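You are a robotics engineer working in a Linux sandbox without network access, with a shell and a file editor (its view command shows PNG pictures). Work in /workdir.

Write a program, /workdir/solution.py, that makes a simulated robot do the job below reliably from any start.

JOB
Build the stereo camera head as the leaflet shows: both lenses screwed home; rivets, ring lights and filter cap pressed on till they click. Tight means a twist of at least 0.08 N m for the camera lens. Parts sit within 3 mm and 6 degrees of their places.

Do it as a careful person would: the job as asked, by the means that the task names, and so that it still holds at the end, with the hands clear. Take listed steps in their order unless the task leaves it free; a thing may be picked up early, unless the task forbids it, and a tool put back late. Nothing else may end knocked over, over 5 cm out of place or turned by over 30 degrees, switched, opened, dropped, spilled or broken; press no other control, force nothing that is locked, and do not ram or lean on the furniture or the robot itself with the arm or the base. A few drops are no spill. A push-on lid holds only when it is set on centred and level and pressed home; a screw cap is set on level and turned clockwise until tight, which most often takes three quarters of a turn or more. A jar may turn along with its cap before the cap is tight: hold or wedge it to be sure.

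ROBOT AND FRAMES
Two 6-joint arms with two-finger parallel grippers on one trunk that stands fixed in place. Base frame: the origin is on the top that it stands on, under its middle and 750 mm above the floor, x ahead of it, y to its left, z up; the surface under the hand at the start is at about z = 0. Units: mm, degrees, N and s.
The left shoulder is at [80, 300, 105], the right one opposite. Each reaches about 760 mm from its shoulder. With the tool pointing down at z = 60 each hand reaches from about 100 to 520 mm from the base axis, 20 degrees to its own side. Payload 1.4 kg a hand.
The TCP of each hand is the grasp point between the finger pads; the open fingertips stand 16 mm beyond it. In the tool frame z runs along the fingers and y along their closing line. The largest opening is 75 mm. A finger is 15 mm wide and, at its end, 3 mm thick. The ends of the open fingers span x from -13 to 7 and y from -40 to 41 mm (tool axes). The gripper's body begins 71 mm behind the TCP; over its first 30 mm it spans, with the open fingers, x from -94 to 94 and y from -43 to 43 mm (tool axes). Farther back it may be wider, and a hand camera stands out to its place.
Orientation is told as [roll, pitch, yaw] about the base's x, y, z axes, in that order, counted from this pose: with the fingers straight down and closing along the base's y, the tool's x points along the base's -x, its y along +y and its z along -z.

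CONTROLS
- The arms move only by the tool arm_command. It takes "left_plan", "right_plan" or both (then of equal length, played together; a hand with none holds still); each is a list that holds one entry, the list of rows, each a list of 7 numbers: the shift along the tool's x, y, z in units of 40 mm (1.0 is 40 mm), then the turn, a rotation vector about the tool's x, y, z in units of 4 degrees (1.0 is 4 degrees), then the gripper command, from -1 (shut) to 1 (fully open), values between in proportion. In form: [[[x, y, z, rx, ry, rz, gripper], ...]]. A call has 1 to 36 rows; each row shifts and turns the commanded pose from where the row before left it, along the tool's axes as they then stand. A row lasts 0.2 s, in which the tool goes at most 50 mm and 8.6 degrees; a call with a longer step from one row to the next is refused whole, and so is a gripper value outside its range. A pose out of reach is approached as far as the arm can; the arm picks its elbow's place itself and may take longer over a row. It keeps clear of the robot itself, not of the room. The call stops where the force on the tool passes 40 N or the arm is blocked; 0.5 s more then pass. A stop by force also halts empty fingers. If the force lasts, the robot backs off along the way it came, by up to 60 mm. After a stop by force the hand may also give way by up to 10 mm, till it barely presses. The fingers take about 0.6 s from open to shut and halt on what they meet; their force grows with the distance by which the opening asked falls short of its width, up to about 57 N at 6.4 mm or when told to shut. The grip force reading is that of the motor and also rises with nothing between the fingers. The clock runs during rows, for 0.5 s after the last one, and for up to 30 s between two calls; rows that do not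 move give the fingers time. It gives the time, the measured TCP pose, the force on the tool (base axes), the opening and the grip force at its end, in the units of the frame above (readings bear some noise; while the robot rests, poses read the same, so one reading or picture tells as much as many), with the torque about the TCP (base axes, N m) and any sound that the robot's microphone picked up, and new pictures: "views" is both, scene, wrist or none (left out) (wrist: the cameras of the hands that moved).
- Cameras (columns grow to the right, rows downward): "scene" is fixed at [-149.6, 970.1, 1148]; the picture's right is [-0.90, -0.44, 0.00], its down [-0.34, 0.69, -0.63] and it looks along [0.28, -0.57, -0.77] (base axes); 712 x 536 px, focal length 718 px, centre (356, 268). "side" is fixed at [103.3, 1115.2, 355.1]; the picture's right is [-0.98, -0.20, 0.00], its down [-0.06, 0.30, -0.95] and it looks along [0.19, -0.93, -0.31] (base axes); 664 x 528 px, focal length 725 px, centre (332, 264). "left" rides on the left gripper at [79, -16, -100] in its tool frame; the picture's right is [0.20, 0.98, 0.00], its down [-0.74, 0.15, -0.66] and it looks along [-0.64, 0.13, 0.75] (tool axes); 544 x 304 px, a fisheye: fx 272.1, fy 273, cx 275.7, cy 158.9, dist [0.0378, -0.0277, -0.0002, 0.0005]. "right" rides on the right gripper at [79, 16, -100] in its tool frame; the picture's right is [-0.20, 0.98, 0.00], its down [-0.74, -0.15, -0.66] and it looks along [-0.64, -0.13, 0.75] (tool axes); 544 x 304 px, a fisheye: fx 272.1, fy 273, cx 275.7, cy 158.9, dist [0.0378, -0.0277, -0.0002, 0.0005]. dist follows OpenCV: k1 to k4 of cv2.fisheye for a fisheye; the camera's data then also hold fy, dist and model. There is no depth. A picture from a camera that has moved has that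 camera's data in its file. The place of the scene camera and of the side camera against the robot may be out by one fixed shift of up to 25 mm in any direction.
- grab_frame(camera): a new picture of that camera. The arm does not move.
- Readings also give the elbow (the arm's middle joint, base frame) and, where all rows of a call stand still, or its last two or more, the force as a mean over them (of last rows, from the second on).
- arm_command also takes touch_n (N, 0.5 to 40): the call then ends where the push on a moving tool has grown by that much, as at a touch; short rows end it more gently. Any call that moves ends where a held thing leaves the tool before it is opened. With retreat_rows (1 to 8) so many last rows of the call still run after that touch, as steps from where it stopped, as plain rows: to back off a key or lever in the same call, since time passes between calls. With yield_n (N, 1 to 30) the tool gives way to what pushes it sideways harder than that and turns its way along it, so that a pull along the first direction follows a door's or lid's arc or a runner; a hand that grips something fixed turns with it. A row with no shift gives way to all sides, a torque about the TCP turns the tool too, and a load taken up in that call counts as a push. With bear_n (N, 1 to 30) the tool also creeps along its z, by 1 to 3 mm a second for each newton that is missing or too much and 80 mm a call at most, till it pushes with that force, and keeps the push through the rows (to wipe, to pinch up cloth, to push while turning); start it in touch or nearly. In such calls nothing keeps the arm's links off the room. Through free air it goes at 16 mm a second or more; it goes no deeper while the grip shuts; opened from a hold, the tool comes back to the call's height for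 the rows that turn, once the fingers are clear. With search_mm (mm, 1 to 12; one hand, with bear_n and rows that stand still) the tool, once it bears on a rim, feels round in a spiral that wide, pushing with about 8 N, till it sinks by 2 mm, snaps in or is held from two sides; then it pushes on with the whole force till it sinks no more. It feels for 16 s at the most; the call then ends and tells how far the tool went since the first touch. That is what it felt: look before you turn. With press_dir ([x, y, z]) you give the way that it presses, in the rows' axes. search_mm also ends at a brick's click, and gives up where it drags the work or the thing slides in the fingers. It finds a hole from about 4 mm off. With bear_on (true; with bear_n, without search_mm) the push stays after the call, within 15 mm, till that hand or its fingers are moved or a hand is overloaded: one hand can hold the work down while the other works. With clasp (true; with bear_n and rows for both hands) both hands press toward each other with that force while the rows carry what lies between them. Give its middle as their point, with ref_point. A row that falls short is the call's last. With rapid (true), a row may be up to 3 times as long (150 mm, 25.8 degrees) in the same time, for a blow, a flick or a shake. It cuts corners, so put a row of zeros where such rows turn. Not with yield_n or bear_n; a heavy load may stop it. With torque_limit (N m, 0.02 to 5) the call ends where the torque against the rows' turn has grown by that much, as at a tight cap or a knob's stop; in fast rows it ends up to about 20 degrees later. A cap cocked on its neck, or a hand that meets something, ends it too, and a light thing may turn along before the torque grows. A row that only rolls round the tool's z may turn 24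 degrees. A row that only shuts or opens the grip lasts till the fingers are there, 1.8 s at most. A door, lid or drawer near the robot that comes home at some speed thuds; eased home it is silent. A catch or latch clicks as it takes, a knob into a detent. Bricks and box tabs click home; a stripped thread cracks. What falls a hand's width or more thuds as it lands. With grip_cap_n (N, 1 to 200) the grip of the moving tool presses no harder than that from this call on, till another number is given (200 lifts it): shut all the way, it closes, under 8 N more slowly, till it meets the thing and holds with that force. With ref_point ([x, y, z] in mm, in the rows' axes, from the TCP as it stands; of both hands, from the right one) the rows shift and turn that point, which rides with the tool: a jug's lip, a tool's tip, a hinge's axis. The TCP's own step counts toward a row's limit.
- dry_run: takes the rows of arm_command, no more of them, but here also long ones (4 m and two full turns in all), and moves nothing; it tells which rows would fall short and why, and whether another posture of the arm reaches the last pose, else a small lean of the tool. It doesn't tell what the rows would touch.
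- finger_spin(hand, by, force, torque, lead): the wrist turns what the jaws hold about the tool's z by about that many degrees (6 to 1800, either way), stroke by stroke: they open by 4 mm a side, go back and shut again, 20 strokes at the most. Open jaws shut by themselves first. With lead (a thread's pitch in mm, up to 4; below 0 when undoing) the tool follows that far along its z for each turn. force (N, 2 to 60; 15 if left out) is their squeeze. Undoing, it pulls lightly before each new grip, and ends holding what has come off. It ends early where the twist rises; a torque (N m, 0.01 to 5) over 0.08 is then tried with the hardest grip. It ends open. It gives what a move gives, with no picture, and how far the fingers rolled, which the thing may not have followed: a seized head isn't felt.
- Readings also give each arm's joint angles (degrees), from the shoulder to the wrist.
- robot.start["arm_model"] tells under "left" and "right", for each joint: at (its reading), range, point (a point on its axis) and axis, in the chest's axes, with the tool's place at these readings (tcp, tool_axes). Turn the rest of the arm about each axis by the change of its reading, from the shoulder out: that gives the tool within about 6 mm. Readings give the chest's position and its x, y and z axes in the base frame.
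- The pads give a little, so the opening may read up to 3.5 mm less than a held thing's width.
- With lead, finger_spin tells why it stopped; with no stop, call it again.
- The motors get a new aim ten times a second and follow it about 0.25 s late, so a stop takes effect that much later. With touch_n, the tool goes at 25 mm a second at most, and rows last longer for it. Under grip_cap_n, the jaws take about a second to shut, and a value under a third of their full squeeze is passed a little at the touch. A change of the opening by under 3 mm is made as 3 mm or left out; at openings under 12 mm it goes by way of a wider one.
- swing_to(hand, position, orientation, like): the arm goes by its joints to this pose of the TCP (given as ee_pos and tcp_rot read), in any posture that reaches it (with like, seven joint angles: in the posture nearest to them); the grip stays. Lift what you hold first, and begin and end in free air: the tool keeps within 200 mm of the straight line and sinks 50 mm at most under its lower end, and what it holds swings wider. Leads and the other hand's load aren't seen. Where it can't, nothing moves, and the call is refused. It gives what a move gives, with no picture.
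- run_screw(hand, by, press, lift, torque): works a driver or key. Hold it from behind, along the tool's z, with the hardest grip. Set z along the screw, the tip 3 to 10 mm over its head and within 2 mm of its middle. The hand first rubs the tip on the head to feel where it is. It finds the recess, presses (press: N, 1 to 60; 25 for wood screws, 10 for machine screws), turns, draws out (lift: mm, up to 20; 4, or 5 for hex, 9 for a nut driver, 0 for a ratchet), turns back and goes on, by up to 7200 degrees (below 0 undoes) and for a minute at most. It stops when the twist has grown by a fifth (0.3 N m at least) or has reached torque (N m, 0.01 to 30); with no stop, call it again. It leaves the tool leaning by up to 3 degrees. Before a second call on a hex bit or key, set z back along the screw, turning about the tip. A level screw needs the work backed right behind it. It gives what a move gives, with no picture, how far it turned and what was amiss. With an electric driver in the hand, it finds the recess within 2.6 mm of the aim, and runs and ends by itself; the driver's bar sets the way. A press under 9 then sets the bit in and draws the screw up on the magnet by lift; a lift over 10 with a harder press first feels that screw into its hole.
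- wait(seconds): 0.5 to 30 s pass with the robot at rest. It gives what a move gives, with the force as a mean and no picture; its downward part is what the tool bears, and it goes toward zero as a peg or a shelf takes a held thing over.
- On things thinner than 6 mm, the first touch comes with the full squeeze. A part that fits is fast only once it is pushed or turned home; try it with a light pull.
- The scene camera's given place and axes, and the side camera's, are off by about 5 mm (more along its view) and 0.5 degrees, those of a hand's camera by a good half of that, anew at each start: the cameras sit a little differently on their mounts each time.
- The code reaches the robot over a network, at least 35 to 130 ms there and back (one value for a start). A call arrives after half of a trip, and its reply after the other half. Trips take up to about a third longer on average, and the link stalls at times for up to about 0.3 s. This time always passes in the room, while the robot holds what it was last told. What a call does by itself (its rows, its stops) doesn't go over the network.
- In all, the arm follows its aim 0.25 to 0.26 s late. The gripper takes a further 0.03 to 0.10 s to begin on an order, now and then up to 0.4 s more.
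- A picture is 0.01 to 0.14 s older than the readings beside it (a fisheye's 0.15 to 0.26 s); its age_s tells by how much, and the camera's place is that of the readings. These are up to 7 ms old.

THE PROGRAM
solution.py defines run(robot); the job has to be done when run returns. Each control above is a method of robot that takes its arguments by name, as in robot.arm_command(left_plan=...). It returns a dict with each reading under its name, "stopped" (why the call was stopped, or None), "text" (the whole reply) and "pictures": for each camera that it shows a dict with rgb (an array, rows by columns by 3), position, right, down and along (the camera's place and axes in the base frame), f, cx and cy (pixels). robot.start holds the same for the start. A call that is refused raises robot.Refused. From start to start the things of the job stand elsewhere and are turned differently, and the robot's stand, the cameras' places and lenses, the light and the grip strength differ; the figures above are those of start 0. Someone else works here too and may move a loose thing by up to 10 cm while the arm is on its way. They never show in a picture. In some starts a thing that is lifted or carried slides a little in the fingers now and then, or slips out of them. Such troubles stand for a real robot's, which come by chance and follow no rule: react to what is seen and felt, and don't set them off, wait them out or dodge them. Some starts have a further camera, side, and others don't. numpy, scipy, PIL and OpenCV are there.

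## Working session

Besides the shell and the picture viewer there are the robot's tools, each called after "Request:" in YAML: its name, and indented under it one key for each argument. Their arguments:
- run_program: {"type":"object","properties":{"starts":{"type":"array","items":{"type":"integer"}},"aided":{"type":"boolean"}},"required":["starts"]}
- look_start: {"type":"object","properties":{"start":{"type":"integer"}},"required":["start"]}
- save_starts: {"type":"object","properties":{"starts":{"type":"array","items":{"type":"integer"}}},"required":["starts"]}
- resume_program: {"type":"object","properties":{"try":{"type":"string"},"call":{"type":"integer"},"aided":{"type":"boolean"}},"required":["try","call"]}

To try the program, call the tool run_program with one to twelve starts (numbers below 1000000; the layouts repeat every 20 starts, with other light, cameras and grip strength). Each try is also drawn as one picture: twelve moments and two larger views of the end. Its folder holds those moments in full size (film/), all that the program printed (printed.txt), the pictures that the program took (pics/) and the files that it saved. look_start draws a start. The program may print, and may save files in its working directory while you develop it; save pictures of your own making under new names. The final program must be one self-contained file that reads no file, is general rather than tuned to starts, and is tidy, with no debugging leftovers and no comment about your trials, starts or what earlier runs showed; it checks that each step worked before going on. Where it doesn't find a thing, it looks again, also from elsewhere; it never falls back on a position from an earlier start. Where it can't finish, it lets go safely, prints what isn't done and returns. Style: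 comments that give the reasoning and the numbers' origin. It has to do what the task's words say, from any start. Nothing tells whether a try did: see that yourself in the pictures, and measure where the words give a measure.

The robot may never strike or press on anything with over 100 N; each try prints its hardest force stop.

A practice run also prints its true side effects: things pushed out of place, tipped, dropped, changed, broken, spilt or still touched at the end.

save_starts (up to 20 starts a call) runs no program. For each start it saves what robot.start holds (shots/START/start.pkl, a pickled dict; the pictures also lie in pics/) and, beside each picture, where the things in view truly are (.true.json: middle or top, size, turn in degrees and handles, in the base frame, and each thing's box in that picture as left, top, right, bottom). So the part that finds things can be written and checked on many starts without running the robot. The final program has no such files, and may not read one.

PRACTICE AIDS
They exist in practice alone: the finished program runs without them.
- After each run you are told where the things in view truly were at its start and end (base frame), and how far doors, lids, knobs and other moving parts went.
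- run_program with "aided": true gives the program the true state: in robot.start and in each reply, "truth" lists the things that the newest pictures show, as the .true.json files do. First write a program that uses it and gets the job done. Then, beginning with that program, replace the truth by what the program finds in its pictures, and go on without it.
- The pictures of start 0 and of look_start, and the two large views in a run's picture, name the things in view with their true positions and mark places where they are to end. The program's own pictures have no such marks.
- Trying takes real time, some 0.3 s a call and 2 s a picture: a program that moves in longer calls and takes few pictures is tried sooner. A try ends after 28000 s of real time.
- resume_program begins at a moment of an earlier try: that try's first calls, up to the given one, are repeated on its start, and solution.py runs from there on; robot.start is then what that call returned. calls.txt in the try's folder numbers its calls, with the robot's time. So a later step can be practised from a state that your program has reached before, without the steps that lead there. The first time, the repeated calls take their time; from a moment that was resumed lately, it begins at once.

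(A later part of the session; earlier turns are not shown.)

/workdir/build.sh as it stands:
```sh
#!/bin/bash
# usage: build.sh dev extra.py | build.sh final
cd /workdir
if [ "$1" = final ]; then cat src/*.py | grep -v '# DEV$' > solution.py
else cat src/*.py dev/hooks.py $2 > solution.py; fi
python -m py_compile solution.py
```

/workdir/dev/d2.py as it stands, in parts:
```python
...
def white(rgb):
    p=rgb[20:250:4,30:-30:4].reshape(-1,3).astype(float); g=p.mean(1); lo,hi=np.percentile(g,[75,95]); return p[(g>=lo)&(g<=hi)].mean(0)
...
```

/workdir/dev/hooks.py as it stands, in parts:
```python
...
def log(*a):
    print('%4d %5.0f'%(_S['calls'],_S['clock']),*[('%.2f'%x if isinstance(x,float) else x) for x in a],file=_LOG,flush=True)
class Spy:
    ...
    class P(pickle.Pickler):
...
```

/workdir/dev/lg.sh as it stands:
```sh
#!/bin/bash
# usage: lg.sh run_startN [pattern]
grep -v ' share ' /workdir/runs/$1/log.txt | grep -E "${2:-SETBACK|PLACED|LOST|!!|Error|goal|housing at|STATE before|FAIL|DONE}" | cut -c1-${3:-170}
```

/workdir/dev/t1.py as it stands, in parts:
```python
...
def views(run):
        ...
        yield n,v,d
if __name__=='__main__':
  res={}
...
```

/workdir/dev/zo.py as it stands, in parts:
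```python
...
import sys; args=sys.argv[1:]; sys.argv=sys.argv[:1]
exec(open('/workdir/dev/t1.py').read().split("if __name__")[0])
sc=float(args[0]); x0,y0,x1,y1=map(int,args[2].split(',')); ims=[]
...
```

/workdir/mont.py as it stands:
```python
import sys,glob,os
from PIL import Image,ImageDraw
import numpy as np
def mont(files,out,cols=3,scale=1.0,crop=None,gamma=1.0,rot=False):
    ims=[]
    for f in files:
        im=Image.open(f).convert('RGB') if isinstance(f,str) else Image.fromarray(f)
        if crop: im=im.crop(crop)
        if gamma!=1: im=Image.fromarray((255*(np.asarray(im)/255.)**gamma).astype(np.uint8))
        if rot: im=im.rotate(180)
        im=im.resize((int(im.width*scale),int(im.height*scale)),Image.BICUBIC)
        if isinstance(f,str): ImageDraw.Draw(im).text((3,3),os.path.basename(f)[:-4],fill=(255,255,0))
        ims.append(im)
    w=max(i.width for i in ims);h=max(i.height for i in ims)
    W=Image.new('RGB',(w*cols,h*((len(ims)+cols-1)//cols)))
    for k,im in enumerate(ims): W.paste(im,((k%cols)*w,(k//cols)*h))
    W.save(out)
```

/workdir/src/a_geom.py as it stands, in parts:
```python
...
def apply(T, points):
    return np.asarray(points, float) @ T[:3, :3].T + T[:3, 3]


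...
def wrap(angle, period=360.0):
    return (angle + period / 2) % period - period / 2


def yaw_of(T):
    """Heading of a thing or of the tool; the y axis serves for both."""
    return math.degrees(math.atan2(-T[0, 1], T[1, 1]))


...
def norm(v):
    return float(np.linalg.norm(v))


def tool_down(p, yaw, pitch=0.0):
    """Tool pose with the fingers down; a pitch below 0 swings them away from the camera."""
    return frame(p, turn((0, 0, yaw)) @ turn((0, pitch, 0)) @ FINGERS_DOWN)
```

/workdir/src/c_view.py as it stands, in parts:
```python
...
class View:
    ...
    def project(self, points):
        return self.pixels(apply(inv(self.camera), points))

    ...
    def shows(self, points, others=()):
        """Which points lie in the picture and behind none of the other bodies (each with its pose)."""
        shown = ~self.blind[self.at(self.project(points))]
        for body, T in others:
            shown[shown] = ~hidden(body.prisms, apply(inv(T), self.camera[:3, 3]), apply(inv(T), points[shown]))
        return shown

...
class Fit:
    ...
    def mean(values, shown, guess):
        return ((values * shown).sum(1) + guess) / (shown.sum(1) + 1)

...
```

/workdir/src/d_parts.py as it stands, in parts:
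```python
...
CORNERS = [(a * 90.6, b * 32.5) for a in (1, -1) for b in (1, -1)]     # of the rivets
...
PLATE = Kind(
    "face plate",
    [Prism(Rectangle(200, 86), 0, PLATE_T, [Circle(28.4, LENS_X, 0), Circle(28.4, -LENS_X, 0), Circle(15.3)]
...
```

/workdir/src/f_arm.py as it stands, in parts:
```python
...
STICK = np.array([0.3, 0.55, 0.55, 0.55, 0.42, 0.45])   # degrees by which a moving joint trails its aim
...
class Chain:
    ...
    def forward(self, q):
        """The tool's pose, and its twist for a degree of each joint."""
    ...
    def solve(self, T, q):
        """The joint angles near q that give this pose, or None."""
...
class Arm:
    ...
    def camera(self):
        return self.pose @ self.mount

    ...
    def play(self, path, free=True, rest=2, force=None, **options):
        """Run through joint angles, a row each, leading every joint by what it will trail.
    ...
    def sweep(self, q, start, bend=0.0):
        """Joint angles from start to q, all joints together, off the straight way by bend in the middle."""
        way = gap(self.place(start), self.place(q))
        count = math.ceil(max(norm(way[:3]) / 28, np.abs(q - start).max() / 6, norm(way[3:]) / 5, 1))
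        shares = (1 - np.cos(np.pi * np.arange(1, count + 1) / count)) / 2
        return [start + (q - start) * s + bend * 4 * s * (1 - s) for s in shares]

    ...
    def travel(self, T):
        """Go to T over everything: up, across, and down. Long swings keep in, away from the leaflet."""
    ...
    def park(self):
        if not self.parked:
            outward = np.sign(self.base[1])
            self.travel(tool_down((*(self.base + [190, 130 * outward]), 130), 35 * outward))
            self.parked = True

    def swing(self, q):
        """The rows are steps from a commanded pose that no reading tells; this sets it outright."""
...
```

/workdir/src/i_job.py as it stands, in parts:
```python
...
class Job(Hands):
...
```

View /workdir/tmp/a.png

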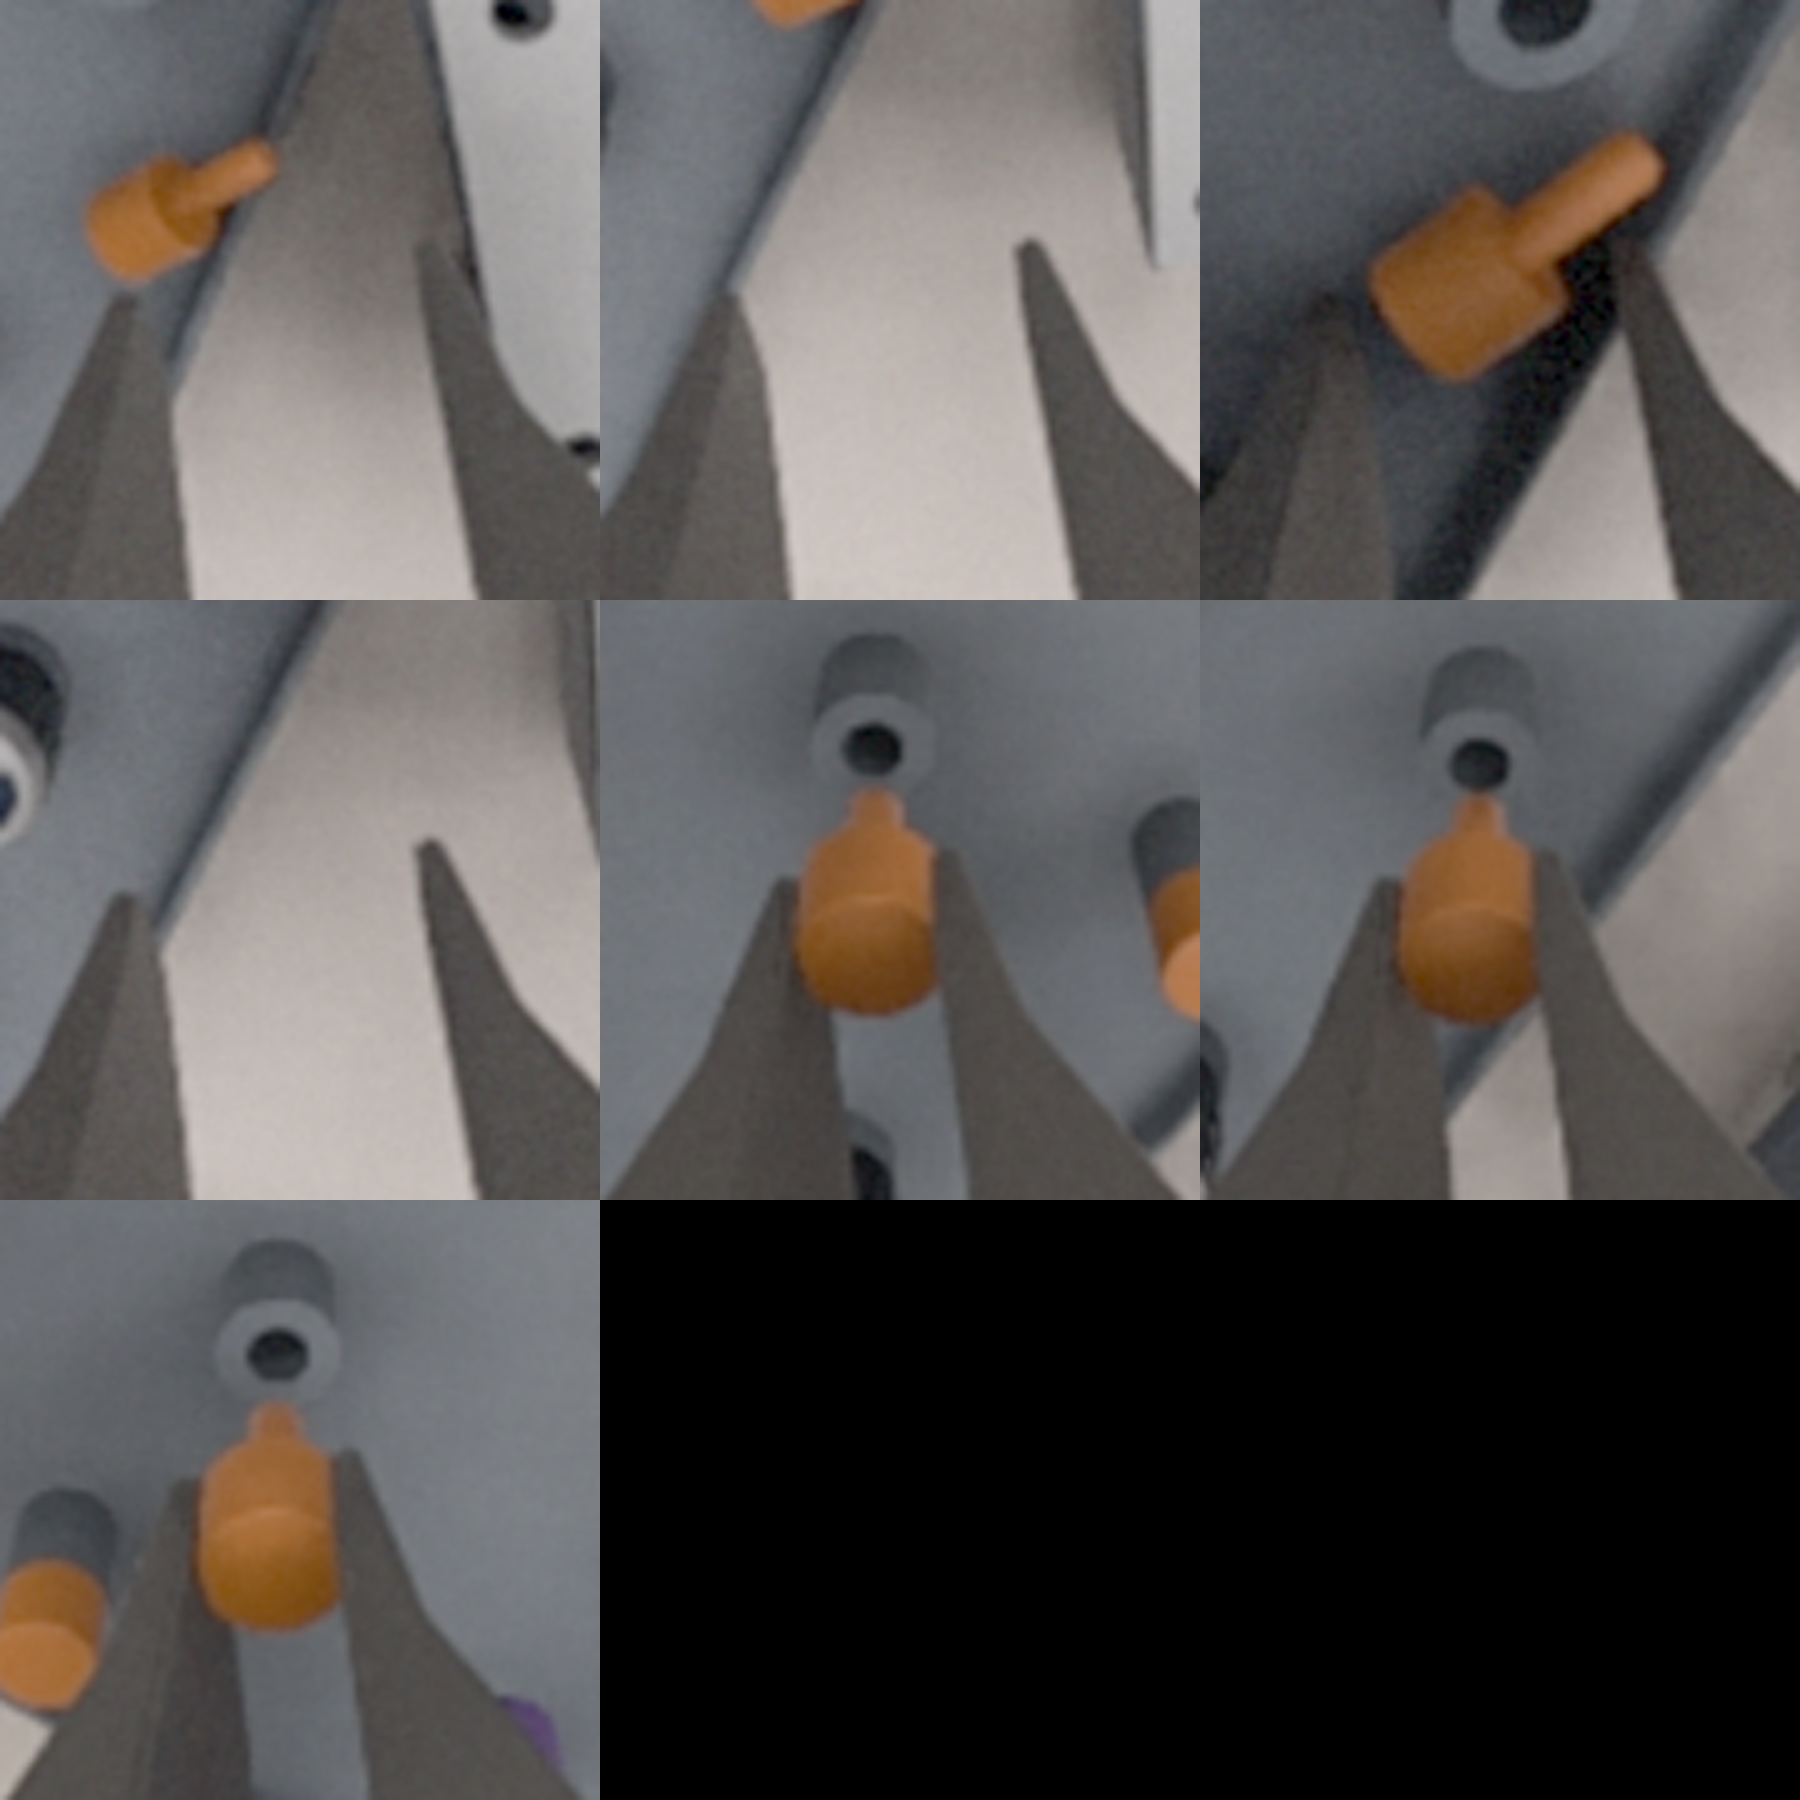

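```bash
cd /workdir && cat > dev/t5.py <<'E'
exec(open('/workdir/dev/t1.py').read().split("if __name__")[0])
c=[]
for run in [f'017_start{s}' for s in (1,2,5,8,14,3)]:
    for n,v,d in views(run):
        H=[T for name,T,held,_ in d['things'] if name=='housing']; P=[T for name,T,held,_ in d['things'] if name=='face plate']
        if not H or (P and norm(P[0][:2,3]-H[0][:2,3])<150): continue
        for x,y in CORNERS:
            p=apply(H[0],(x,y,41)); s=p-v.camera[:3,3]; uv=v.project(p)
            if v.shows(p[None])[0] and 25<uv[1]<230 and 25<uv[0]<519: c.append((norm(s),run,n,v,uv,H[0],s))
c.sort(key=lambda a:a[0]); ims=[]; used=set()
for dist,run,n,v,uv,H,s in c:
    key=(run,int(uv[0]//60),int(uv[1]//60))
    if key in used: continue
    used.add(key); x,y=(uv-24).round().astype(int)
    im=cv2.resize((255*(v.rgb[y:y+48,x:x+48]/v.white.mean()).clip(0,1)**0.45).astype(np.uint8),None,fx=7,fy=7,interpolation=cv2.INTER_CUBIC)
    cv2.putText(im,f'{dist:.0f} {np.degrees(np.arccos(-s[2]/dist)):.0f}deg',(3,14),0,0.5,(255,255,0)); ims.append(im)
    if len(ims)==15: break
mont(ims,'tmp/a.png',5)
E
python dev/t5.py
```

```text
(no output)
```

View /workdir/tmp/a.png

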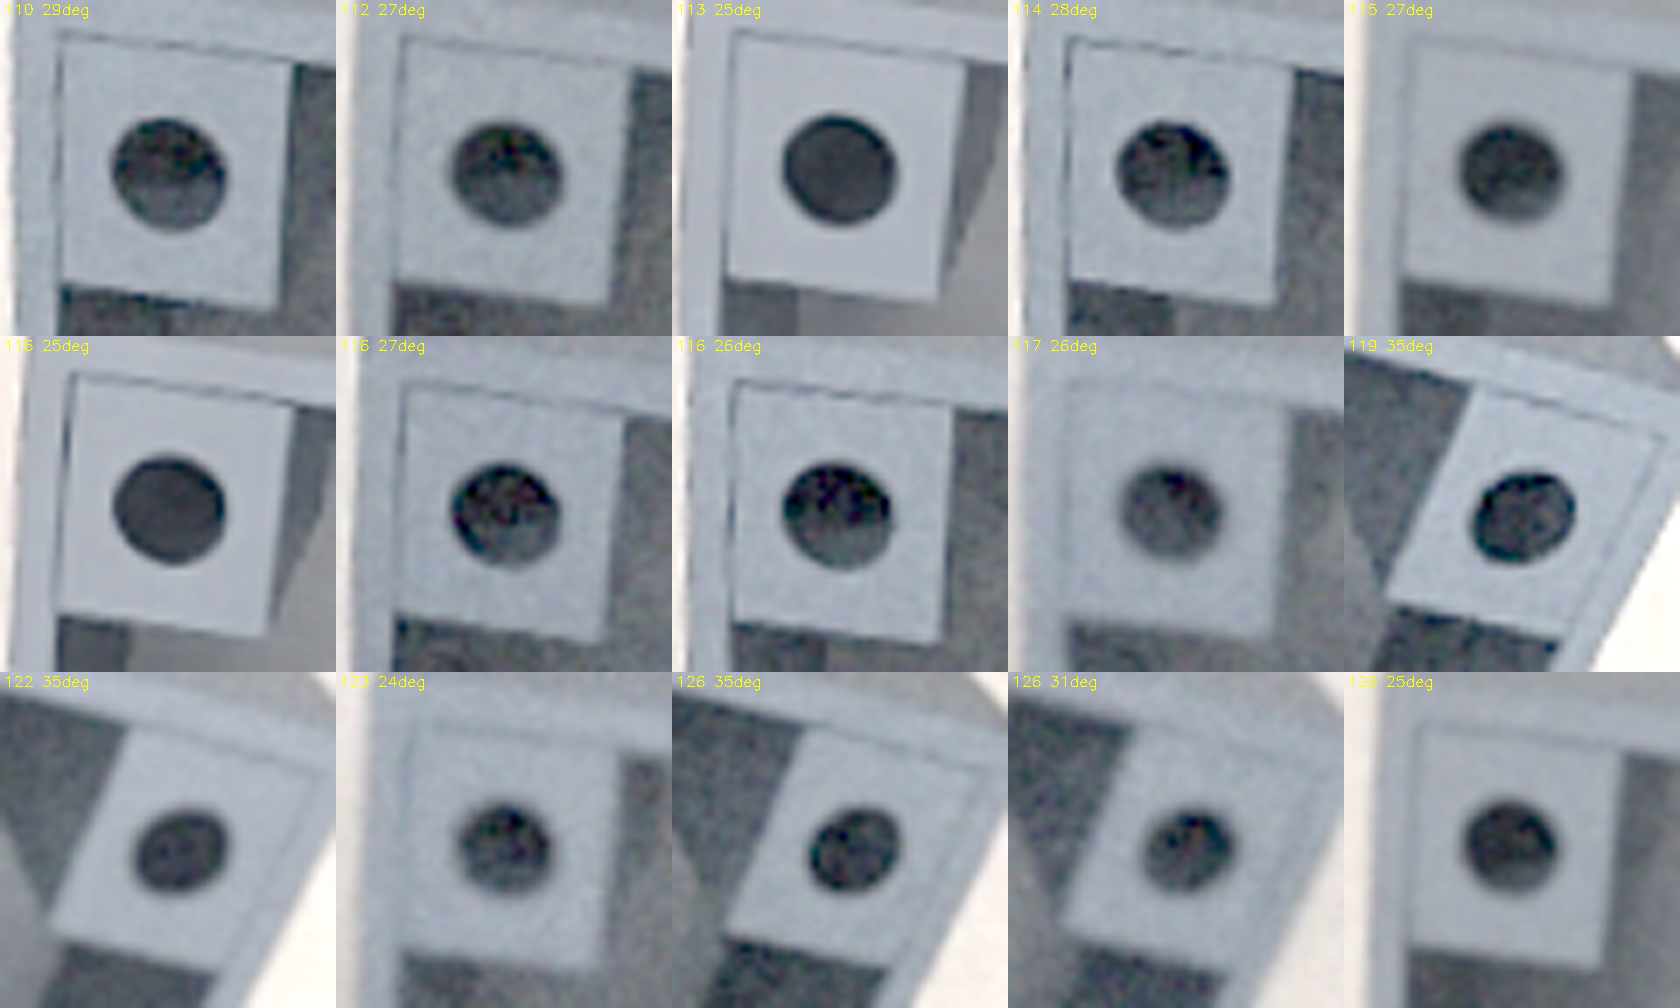

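```bash
cd /workdir && cat > dev/st.py <<'E'
import pickle,sys,io,glob
exec(open('/workdir/dev/common.py').read())
class U(pickle.Unpickler):
    def persistent_load(s,k): return None if k=='robot' else eval(k)
    def find_class(s,m,n):
        return globals()[n] if n in globals() and not m.startswith('numpy') else super().find_class(m,n)
def states(r):
    for f in sorted(glob.glob(f'runs/{r}/o/state_*.pkl'),key=lambda f:int(f.split('_')[-1][:-4])):
        yield int(f.split('_')[-1][:-4]),*U(open(f,'rb')).load()
E
python - <<'E'
exec(open('/workdir/dev/st.py').read())
for r in ('017_start1','017_start8','017_start14','015_start1','015_start2','015_start3','015_start5'):
  print(r)
  try:
    for n,d,steps,S in states(r):
      if steps[5][2]:
        print(n,'H',round(yaw_of(d['housing'].pose)),' | '.join(f"{p.kind.name[:6]} {p.local[:3,3].round(1)} {wrap(yaw_of(p.local),360):.1f}" for p,t,dn in steps[2:6]))
  except Exception as e: print(e)
E
```

```text
017_start1
313 H 2 lens m [49.9  0.2 29.6] -0.1 | lens m [-50.7  -0.3  29.7] 0.4 | dot pr [ 0.5 -0.4 18.8] -178.8 | face p [-0.1 -1.1 42.8] 0.3
326 H 2 lens m [50.   0.  29.3] -0.1 | lens m [-50.7  -0.4  29.6] 0.4 | dot pr [ 0.5 -0.5 18.6] -178.8 | face p [ 0.4 -1.8 40.5] 0.3
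358 H 2 lens m [50.1  0.6 25.5] -4.7 | lens m [-50.7  -0.4  29.6] 0.4 | dot pr [ 0.5 -0.5 18.6] -178.8 | face p [ 0.5 -1.8 40.7] 0.4
370 H 2 lens m [49.7  0.4 26.4] -4.4 | lens m [-50.7  -0.6  29. ] 0.4 | dot pr [ 0.6 -0.7 18.2] -178.9 | face p [ 0.2 -1.7 40.4] 0.4
393 H 1 lens m [49.8  0.3 26.9] -4.6 | lens m [-50.6  -0.9  28.4] 0.4 | dot pr [ 0.7 -0.8 18. ] -178.9 | face p [ 0.  -1.7 40.8] 0.3
433 H 1 lens m [49.6 -0.2 27.3] -4.3 | lens m [-50.6  -1.   28.2] 0.3 | dot pr [ 0.6 -0.8 17.7] -178.9 | face p [-0.2 -1.6 40.5] 0.2
458 H 1 lens m [53.4  1.  23.6] -2.5 | lens m [-50.   -0.6  26.5] -0.1 | dot pr [ 0.2 -0.9 16.4] -179.0 | face p [-0.3 -1.4 40.3] 0.2
470 H 1 lens m [51.9  0.7 25. ] -3.3 | lens m [-50.2  -0.7  26.9] 0.4 | dot pr [ 0.2 -0.9 16.4] -178.9 | face p [-0.3 -1.4 40.3] 0.2
492 H 1 lens m [51.6  0.8 25.5] -3.4 | lens m [-50.2  -0.7  27. ] 0.4 | dot pr [ 0.2 -1.  16.5] -179.3 | face p [-0.4 -1.3 40.4] 0.2
504 H 1 lens m [50.8  0.4 26. ] -4.9 | lens m [-50.2  -0.7  27. ] 0.4 | dot pr [ 0.3 -1.1 16.6] -178.4 | face p [-0.4 -1.3 40.4] 0.2
513 H 1 lens m [50.4  0.2 26.3] -4.0 | lens m [-50.2  -0.7  27. ] 0.4 | dot pr [ 0.3 -1.3 16.7] -177.3 | face p [-0.4 -1.3 40.4] 0.2
519 H 1 lens m [46.9 -5.1 25.8] -5.4 | lens m [-51.2  -1.2  28.2] 3.1 | dot pr [-0.1 -1.6 17. ] -177.7 | face p [-0.4 -1.3 40.4] 0.2
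532 H 1 lens m [48.5 -3.8 20.7] -3.8 | lens m [-51.1  -1.2  28.1] 3.3 | dot pr [-0.1 -1.6 16.9] -176.8 | face p [-0.3 -1.3 40.3] 0.1
547 H 1 lens m [49.  -3.6 19.5] -5.6 | lens m [-50.9  -1.1  27.9] 4.1 | dot pr [-0.1 -1.5 16.7] -176.0 | face p [-0.3 -1.3 40.4] 0.1
621 H 1 lens m [49.  -4.  19.3] -7.4 | lens m [-49.   -4.9  25.3] 3.5 | dot pr [-0.7 -1.9 17.1] -173.5 | face p [-0.3 -1.3 40.3] 0.0
633 H 1 lens m [49.5 -4.5 19.7] -7.3 | lens m [-49.4  -4.4  23.5] 1.1 | dot pr [-0.7 -1.9 17.2] -173.5 | face p [-0.3 -1.3 40.4] 0.0
017_start8
336 H 31 lens m [49.5  0.  29.9] 0.8 | lens m [-49.8   0.6  29.9] 0.8 | dot pr [ 0.3  0.3 19.2] -88.6 | face p [-0.3  0.2 42.5] 179.2
350 H 31 lens m [49.5  0.  30. ] 0.8 | lens m [-49.8   0.6  29.9] 0.8 | dot pr [ 0.3  0.3 19.1] -88.6 | face p [-0.4  0.3 42.4] 179.3
017_start14
271 H -17 lens m [50.   0.3 29.4] -0.2 | lens m [-49.6   0.6  29.4] 1.2 | dot pr [ 2.   0.4 19.9] 3.0 | face p [ 0.3 -0.1 42. ] -0.5
284 H -21 lens m [50.4  0.1 28.8] -0.2 | lens m [-49.3   0.6  28.7] 1.2 | dot pr [ 3.   0.5 18.3] 2.3 | face p [ 0.6 -0.5 40.6] -0.4
015_start1
258 H 2 lens m [49.9 -0.2 29.6] -0.5 | lens m [-50.6   0.3  29.7] 0.6 | dot pr [ 0.8 -0.7 18.6] 176.4 | face p [ 0.4 -0.9 42.6] -0.5
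015_start2
270 H 28 lens m [50.3  0.4 29.7] 0.6 | lens m [-49.8   0.1  29.4] 0.6 | dot pr [ 0.4  0.8 20.4] -175.5 | face p [ 1.1 -0.2 42.4] 179.9
015_start3
258 H 20 lens m [50.  -0.7 29.6] -0.2 | lens m [-50.6   0.4  29.7] 0.8 | dot pr [ 0.   0.1 18.8] 1.1 | face p [-0.6 -0.6 42.4] 179.2
015_start5
272 H 72 lens m [50.6 -0.3 29.1] 0.0 | lens m [-51.   -0.3  29.1] 180.0 | dot pr [-0.7 -1.2 17.2] -176.0 | face p [-0.1 -0.8 42.6] 179.7
```

```bash
cd /workdir && grep -E '^ 179 ' runs/017_start3/log.txt | cut -c1-150; for s in 2 8; do grep -B12 "doesn't sit" runs/015_start$s/log.txt | cut -c1-150; done; grep -B3 -A8 "doesn't sit" runs/017_start8/log.txt | cut -c1-150; dev/lg.sh 017_start8 | head -30;  dev/lg.sh 017_start1 | head -20
```

```text
 179   298     housing share 0.79 n 241 tint 0.92 0.90 [ 1.14  0.44  0.82 -0.3  -0.39 -0.18]
 179   298     lens mount share 0.76 n 75 tint 0.80 0.89 [-0.06 -0.06 -0.15  0.01 -0.22  0.15]
 179   298     sensor board share 0.80 n 31 tint 0.68 0.94 [-2.84 -1.27 -1.71 -0.84 -1.16  0.94]
 179   298 STATE over 3 wall 615.47 cpu 21.42
 236   408 dipped [-0.92  0.92 -2.22  0.82  0.26 -0.09] [0.12, 0.09, 0.93]
 237   410 lowered [-0.11  0.73 13.17 -1.07 -0.45 -0.05] [0.1, -1.32, 5.03] [0.06, 0.32, 0.09]
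 238   410     face plate share 0.84 n 183 tint 0.97 0.95 [-0.02  0.17  0.35  0.38  0.33 -0.14]
 238   410     lens mount share 0.84 n 22 tint 0.86 0.50 [ 0.58  0.26  0.14  0.08  0.07 -0.03]
 238   410     lens mount share 0.77 n 23 tint 0.71 0.50 [-0.01  0.08 -0.45  0.06 -0.02 -0.01]
 238   410     dot projector share 0.64 n 28 tint 0.45 0.05 [ 1.95  0.87  5.21  1.32  1.44 10.69]
 238   410 seen    [-0.82  0.54 13.57 -0.8  -0.08 -0.19]
 242   415     lens mount share 0.86 n 22 tint 0.88 0.33 [-0.2  -0.12  0.64  0.02  0.   -0.01]
 242   415     lens mount share 0.61 n 40 tint 0.81 0.50 [-0.26  0.6  -0.93  0.04 -0.14 -0.25]
 242   415     dot projector share 0.51 n 53 tint 0.41 0.04 [-0.36  0.12 -0.09  1.1   1.33  1.98]
 242   415     face plate share 0.59 n 200 tint 0.97 0.94 [-2.06  1.21  8.92 -3.82  5.08  0.53]
 242   415 PLACED face plate True [-1.49  2.13  8.48 -0.96  6.24  0.49] 50.48
 242   415 SETBACK the face plate doesn't sit right
 250   416 dipped [ 0.17  0.42 -3.49  0.64  0.05 -0.42] [-0.17, 1.21, 2.12]
 251   418 lowered [-0.22 -0.11 12.13 -0.7  -0.45 -0.38] [0.83, -1.78, 5.8] [0.01, 0.38, 0.01]
 252   418     face plate share 0.74 n 183 tint 0.96 0.96 [-0.08  0.03  0.06  0.04  0.1   0.06]
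 252   418     lens mount share 0.77 n 27 tint 0.82 0.50 [-0.32  0.21 -0.16  0.18  0.03  0.1 ]
 252   418     lens mount share 0.68 n 36 tint 0.78 0.82 [ 2.35  0.7   5.81 -0.62  0.97  1.17]
 252   418     dot projector share 0.44 n 21 tint 0.60 0.04 [-0.05  0.28  0.14 -0.09  0.13 -0.28]
 252   418 seen    [-0.98 -0.51 12.27 -0.68 -0.39 -0.72]
 256   423     lens mount share 0.72 n 24 tint 0.89 0.25 [0.08 0.69 0.01 0.18 0.15 0.08]
 256   423     lens mount share 0.45 n 85 tint 0.77 0.50 [ 1.36  0.88  2.84 -0.52  1.08 -2.73]
 256   423     dot projector share 0.39 n 37 tint 0.57 0.03 [ 0.04  0.21 -0.39  0.03  0.03 -0.28]
 256   423     face plate share 0.65 n 161 tint 0.97 0.94 [-1.41 -0.27  6.61 -0.09  2.12 -1.07]
 256   423 PLACED face plate True [-2.97  0.85  2.09  0.71  1.42 -1.1 ] 44.09
 256   423 SETBACK the face plate doesn't sit right
  35    62 housing goal [210. -50.] 30.80 393.51 from [258.12  94.01] 0.80 515.83
  57    93 housing at [-1.2  -0.67  0.62 -0.6   0.54  0.18]
  57    93 plate goal [225. 130.] -0.00
  81   135 STATE before 0 wall 255.40 cpu 15.18
 107   177 PLACED sensor board True [ 0.42 -0.28  0.38  0.1  -0.07  0.75] 26.18
 107   177 STATE before 1 wall 349.08 cpu 17.33
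 136   224 PLACED sensor board True [-0.08 -0.07  0.43  0.1  -0.13  0.69] 26.23
 136   224 STATE before 2 wall 480.50 cpu 19.14
 173   284 PLACED lens mount True [-0.21 -0.43  0.4   0.05  0.18  0.81] 28.60
 173   284 STATE before 3 wall 593.08 cpu 23.37
 201   329 PLACED lens mount True [ 0.61 -0.13  0.3  -0.1  -0.06  0.59] 28.50
 201   329 STATE before 4 wall 701.51 cpu 26.30
 224   370 SETBACK the dot projector has slid in the fingers
 250   414 SETBACK the dot projector has slid in the fingers
 308   518 PLACED dot projector True [ 0.57 -0.48  0.05  0.1  -0.08  1.19] 18.35
 308   518 STATE before 5 wall 1167.92 cpu 35.12
 336   565 PLACED face plate True [-0.17 -0.05  0.52  0.05 -0.09 -0.52] 42.52
 336   565 STATE before 6 wall 1285.44 cpu 37.47
 362   613   !! arm_command  heard: snap
 367   620 SETBACK the rivet has slid in the fingers
 368   624   !! arm_command  heard: pop
  35    64 housing goal [220. -30.] 1.35 399.35 from [275.78  67.07] 61.35 518.22
  57    96 housing at [ 0.4  -2.07  0.55 -0.33  0.43  0.32]
  57    96 plate goal [225. 145.] -30.00
  82   144 STATE before 0 wall 275.81 cpu 16.95
 109   190 PLACED sensor board True [ 0.5  -0.06  0.4   0.04 -0.2  -0.17] 26.20
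 109   190 STATE before 1 wall 379.45 cpu 19.20
 122   214 SETBACK the fingers don't get round the sensor board
 130   228 SETBACK the fingers don't get round the sensor board
 157   274 PLACED sensor board True [ 0.42 -0.45  0.48  0.1  -0.06  0.55] 26.28
 157   274 STATE before 2 wall 561.03 cpu 22.01
 159   280 LOST lens mount [194.15 471.8    3.82]
 159   280 SETBACK the lens mount isn't where it was
 192   331 PLACED lens mount True [-0.28 -0.23  0.4  -0.03  0.11 -0.15] 28.60
 192   331 STATE before 3 wall 684.12 cpu 24.83
 255   449 PLACED lens mount True [-0.45 -0.49  0.58  0.14  0.14  0.27] 28.78
 255   449 STATE before 4 wall 929.58 cpu 29.82
 282   499 PLACED dot projector True [ 0.51 -0.77  0.2   0.34  0.09  1.18] 18.50
 282   499 STATE before 5 wall 1038.60 cpu 32.02
 313   547 PLACED face plate True [ 0.28 -1.09  0.76 -0.15 -0.14  0.06] 42.76
 313   547 STATE before 6 wall 1156.27 cpu 34.42
```

```bash
cd /workdir && awk '$1>=212 && $1<=252' runs/017_start8/log.txt | grep -E 'projector|hover|dipped|lowered|seen|in hand' | cut -c1-150 | head -24; echo; dev/lg.sh 017_start1 . | awk '($1>=109 && $1<=140)||($1>=192&&$1<=255)' | cut -c1-140; python dev/zo.py 3 4 200,60,350,220 017_start8:213-224 017_start1:119-130
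```

```text
 213   352     dot projector share 0.60 n 51 tint 0.64 0.68 [-0.34 -0.21 -0.05  0.03  0.73  0.24]
 217   360     dot projector share 0.48 n 51 tint 0.66 0.65 [ 0.01 -0.08 -0.29  0.12  0.2  -0.35]
 217   360 hover [-0.14 -1.03] [-0.03 -1.28  1.81 -0.32 -0.21 -0.43]
 219   363     dot projector share 0.54 n 51 tint 0.68 0.67 [ 0.02  0.   -0.15  0.15  0.01 -0.18]
 219   363 hover [-0.62 -0.29] [-0.48 -0.62  1.82  0.15 -0.23 -0.02]
 221   366     dot projector share 0.57 n 51 tint 0.65 0.64 [-0.08  0.03 -0.04  0.15  0.11  0.01]
 221   366 hover [ 0.24 -0.43] [ 0.37 -0.73  1.64 -0.18 -0.09 -0.13]
 222   368 dipped [ 0.19  0.08 -1.65  0.3   0.46  0.07] [-0.31, 0.76, -0.41]
 223   370 lowered [ 0.53 -0.3   0.4  -0.04  0.24  0.17] [0.47, -2.23, 4.66] [0.08, -0.04, 0.0]
 224   370     dot projector share 0.36 n 42 tint 0.71 0.55 [-0.02  0.04  0.2   0.14 -0.16 -0.01]
 224   370 SETBACK the dot projector has slid in the fingers
 230   384 grasp dot projector 17.40 0 4.30 0.77
 232   386     dot projector share 0.69 n 94 tint 0.61 0.96 [ 0.39  0.73 -0.92  1.22  0.71  1.15]
 234   387     dot projector share 0.60 n 92 tint 0.63 0.92 [ 0.3   0.08 -0.61  0.08  0.55 -0.06]
 236   390     dot projector share 0.61 n 92 tint 0.61 0.84 [-0.56  0.46  0.29 -0.18  0.35  0.24]
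 239   393     dot projector share 0.70 n 49 tint 0.60 0.61 [ 0.14 -1.08 -0.01 -0.6   0.54  0.14]
 239   393 in hand [-0.27 -0.17 26.14] 1.95
 241   399     dot projector share 0.61 n 49 tint 0.62 0.65 [-0.13 -0.13 -0.06 -0.08  0.38 -0.06]
 245   407     dot projector share 0.53 n 50 tint 0.62 0.59 [ 0.13  0.11 -0.08  0.55 -0.29 -0.34]
 245   407 hover [-0.   -0.77] [ 0.1  -1.    1.61  0.09 -0.71 -0.55]
 247   410     dot projector share 0.51 n 50 tint 0.67 0.61 [ 0.15 -0.11 -0.44  0.27  0.13 -0.15]
 247   410 hover [ 0.18 -0.54] [ 0.3  -0.85  1.64  0.08 -0.21 -0.05]
 248   412 dipped [-0.19 -0.36 -1.37  0.53  0.2  -0.05] [-0.01, -0.05, -0.34]
 249   414 lowered [-0.18 -1.19  0.69 -0.56  0.21  0.24] [0.47, -2.39, 1.14] [0.04, 0.0, -0.02]

 109   190 PLACED sensor board True [ 0.5  -0.06  0.4   0.04 -0.2  -0.17] 26.20
 109   190 STATE before 1 wall 379.45 cpu 19.20
 109   190 grasp sensor board 26.71 0 -3.72 29.07
 116   202 at grasp [ 1.86  0.87 -2.46 -0.66  0.42 -0.45]
 119   208 at grasp [ 1.8   1.38 -2.48 -0.56  0.11  0.21]
 122   214 at grasp [ 1.18  0.77 -3.01 -0.26  0.13 -0.27]
 122   214 SETBACK the fingers don't get round the sensor board
 123   216 grasp sensor board 149.02 0 86.58 29.21
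 130   228 at grasp [ 2.99  6.2  -7.81 -0.65  0.67  0.4 ]
 130   228 SETBACK the fingers don't get round the sensor board
 131   230 grasp sensor board 226.77 0 -3.39 29.19
 138   242 at grasp [ 1.21  0.96  0.35  0.31 -0.03 -0.34]
 139   244 gripped 42.90 53.60
 192   331 PLACED lens mount True [-0.28 -0.23  0.4  -0.03  0.11 -0.15] 28.60
 192   331 STATE before 3 wall 684.12 cpu 24.83
 220   389 FOUND lens mount [198.96 402.61   3.7 ] 93.00 0.21
 220   389 grasp lens mount 24.65 0 3.00 0.21
 227   400 at grasp [-0.3   0.07 -0.25  0.03 -0.23 -0.06]
 228   401 gripped 40.90 53.80
 230   403 in hand [-0.22 -0.1  18.8 ] 0.88
 230   403 seat cost 8.02 -87.75
 232   409 STATE over 3 wall 823.85 cpu 28.31
 236   417 hover [-1.31 -1.2 ] [-1.25 -1.39  1.58 -0.02  0.28 -0.43]
 240   425 hover [-0.12  0.33] [-0.04  0.07  1.5   0.08 -0.12 -0.04]
 241   427 dipped [-0.09  0.32 -0.62  0.58  0.01  0.06] [-0.46, 0.52, -0.6]
 245   435 hover [-0.4  -1.07] [-0.25 -1.57  2.76 -0.07 -0.01  0.02]
 248   440 hover [-0.1  -0.21] [ 0.01 -0.54  1.96 -0.01  0.17 -0.04]
 249   442 dipped [-0.25  0.3  -2.47  0.69  0.32 -0.03] [-0.63, 0.79, 0.02]
 250   444 lowered [-0.45 -1.05  1.51 -0.29  0.06  0.16] [0.15, -1.32, 2.42] [0.0, 0.0, -0.03]
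 251   444 seen    [-0.61 -0.4   1.37 -0.03  0.28  0.18]
 255   449 PLACED lens mount True [-0.45 -0.49  0.58  0.14  0.14  0.27] 28.78
 255   449 STATE before 4 wall 929.58 cpu 29.82
 255   449 grasp dot projector 15.55 0 91.95 0.99
```

View /workdir/tmp/a.png

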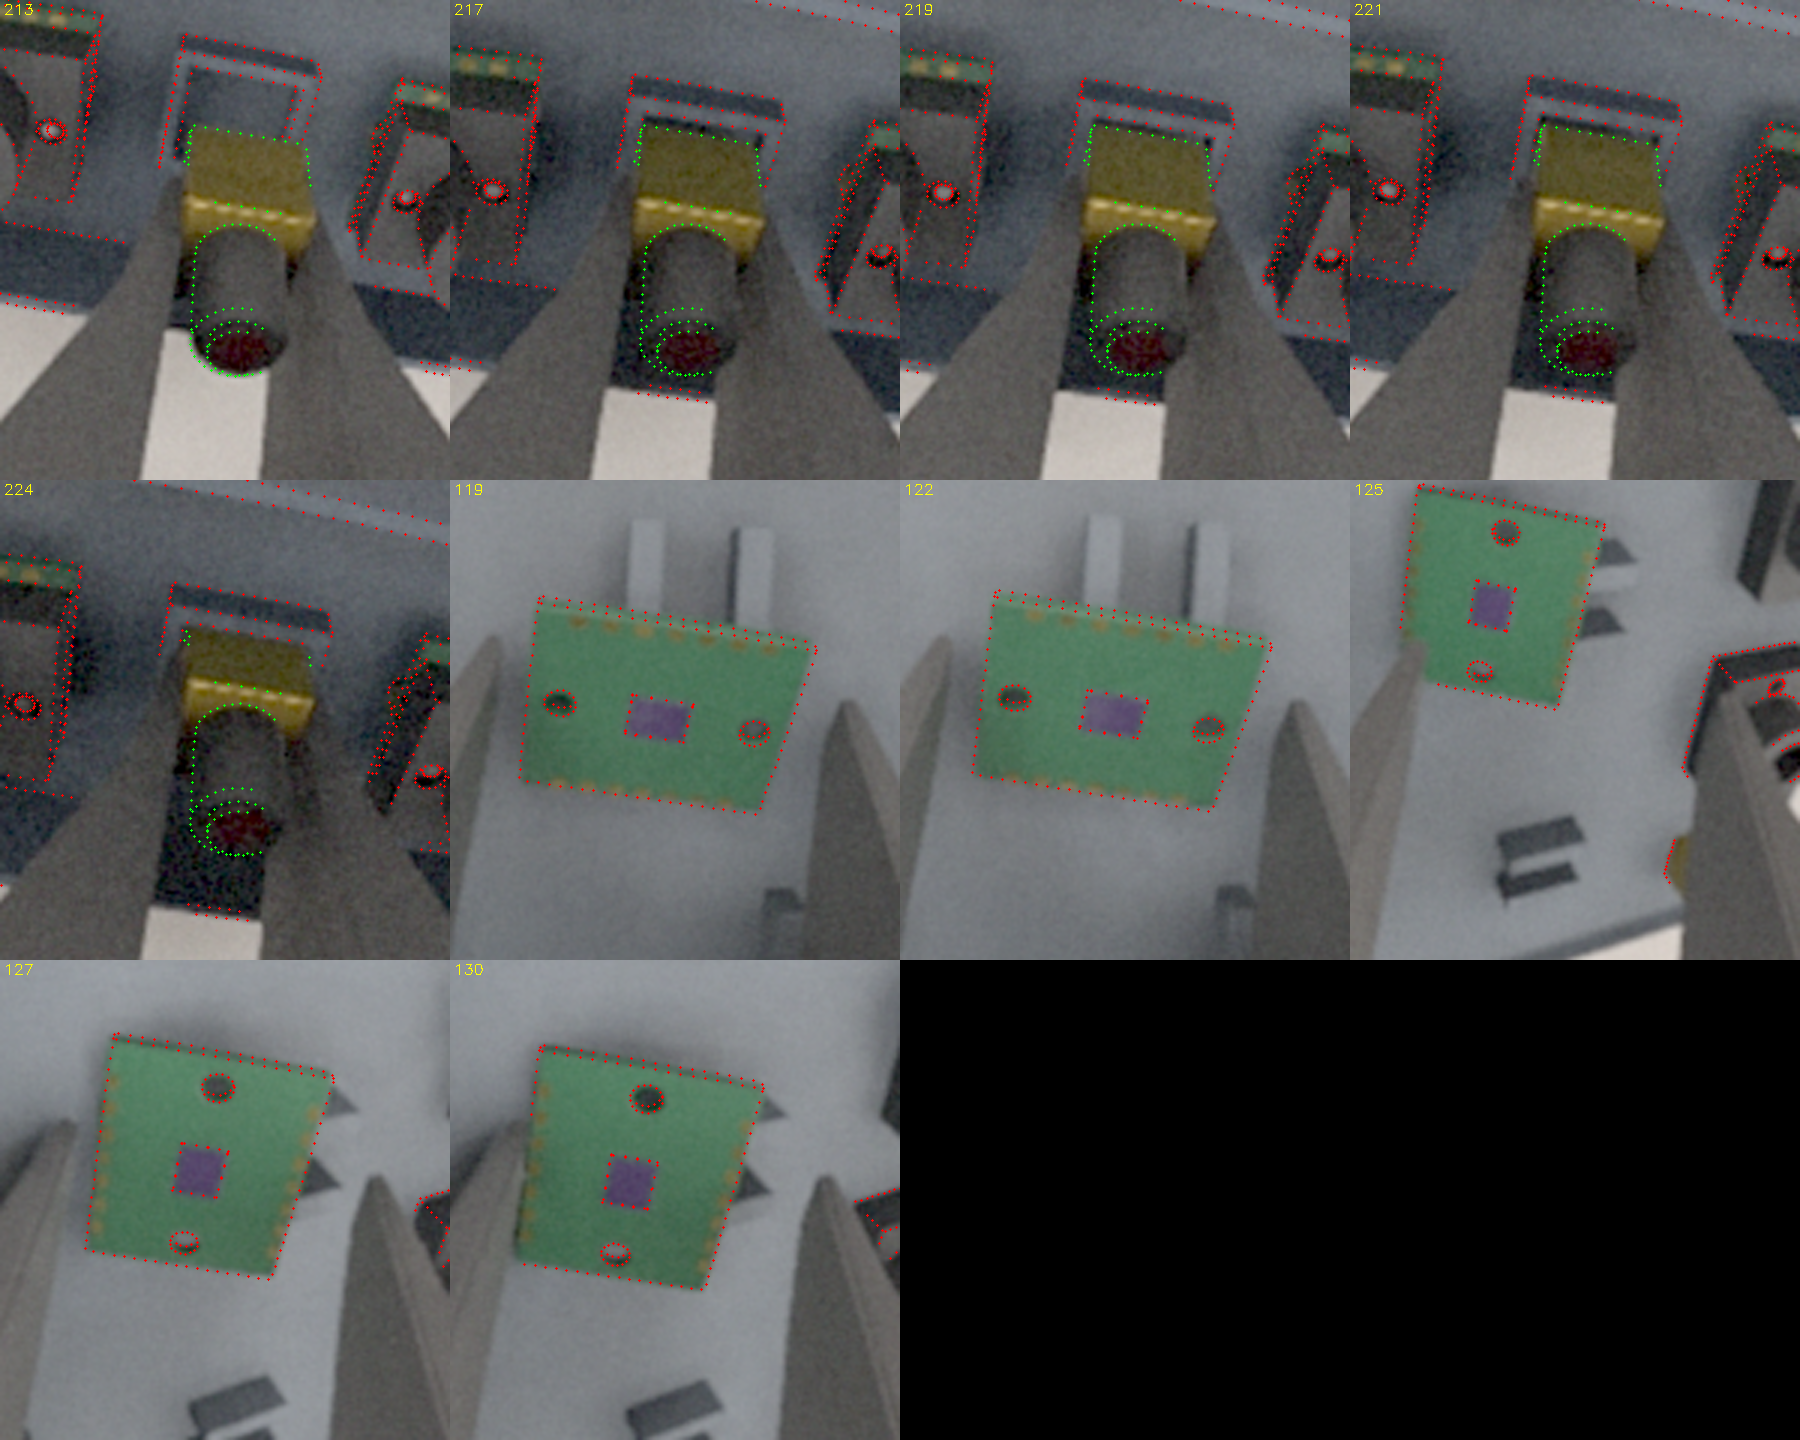

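```bash
cd /workdir && cat > dev/x6.py <<'E'
def run(robot):
    robot=Spy(robot); job=Job(robot); arm=job.arms[0]; job.arms[1].park(); v0=int(robot.start['left_ee_pos'][0]*10)
    rnd=np.random.default_rng(v0)
    def measure(tag):
        q=arm.q.copy(); o=[]
        for s in (1,-1):
            arm.sag=np.zeros(6); arm.stick=STICK.copy()
            b=s*1.5*np.ones(6)
            arm.play([q+b*k/3 for k in (1,2,3)]+[q+b*(1-k/6)**2 for k in range(7)],free=False)
            o.append(arm.chain.solve(arm.aim,arm.q)-arm.q)
        m=np.mean(o,0); log(tag,'q',q.round(),'offset',m,'half',(o[1]-o[0])/2,'mm',(arm.chain.forward(q)[1]@m)[:3])
    try:
        A=tool_down((220,0,110),-70); B=tool_down((330,520,100),60)
        arm.travel(A); measure('A0'); arm.swing(arm.q); measure('A swung')
        for k in range(3):
            for j in range(3):
                arm.sag=np.zeros(6); arm.travel(B); arm.sag=np.zeros(6); arm.travel(A)
            measure('A after 6'); arm.travel(B); measure('B'); arm.travel(A)
        arm.travel(B); arm.swing(arm.q); measure('B swung')
        for over in (-1.0,1.0,3.0):
            q=arm.q.copy(); top=q.copy(); top[3]=88+over
            arm.play(arm.sweep(top,q),free=False); log('at limit',over,arm.q,arm.reply['stopped'])
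            arm.play(arm.sweep(q,top),free=False); measure('B after limit %.0f'%over)
            arm.swing(arm.q); measure('B swung')
    except Exception: log(traceback.format_exc())
E
./build.sh dev dev/x6.py
```

```text
(no output)
```

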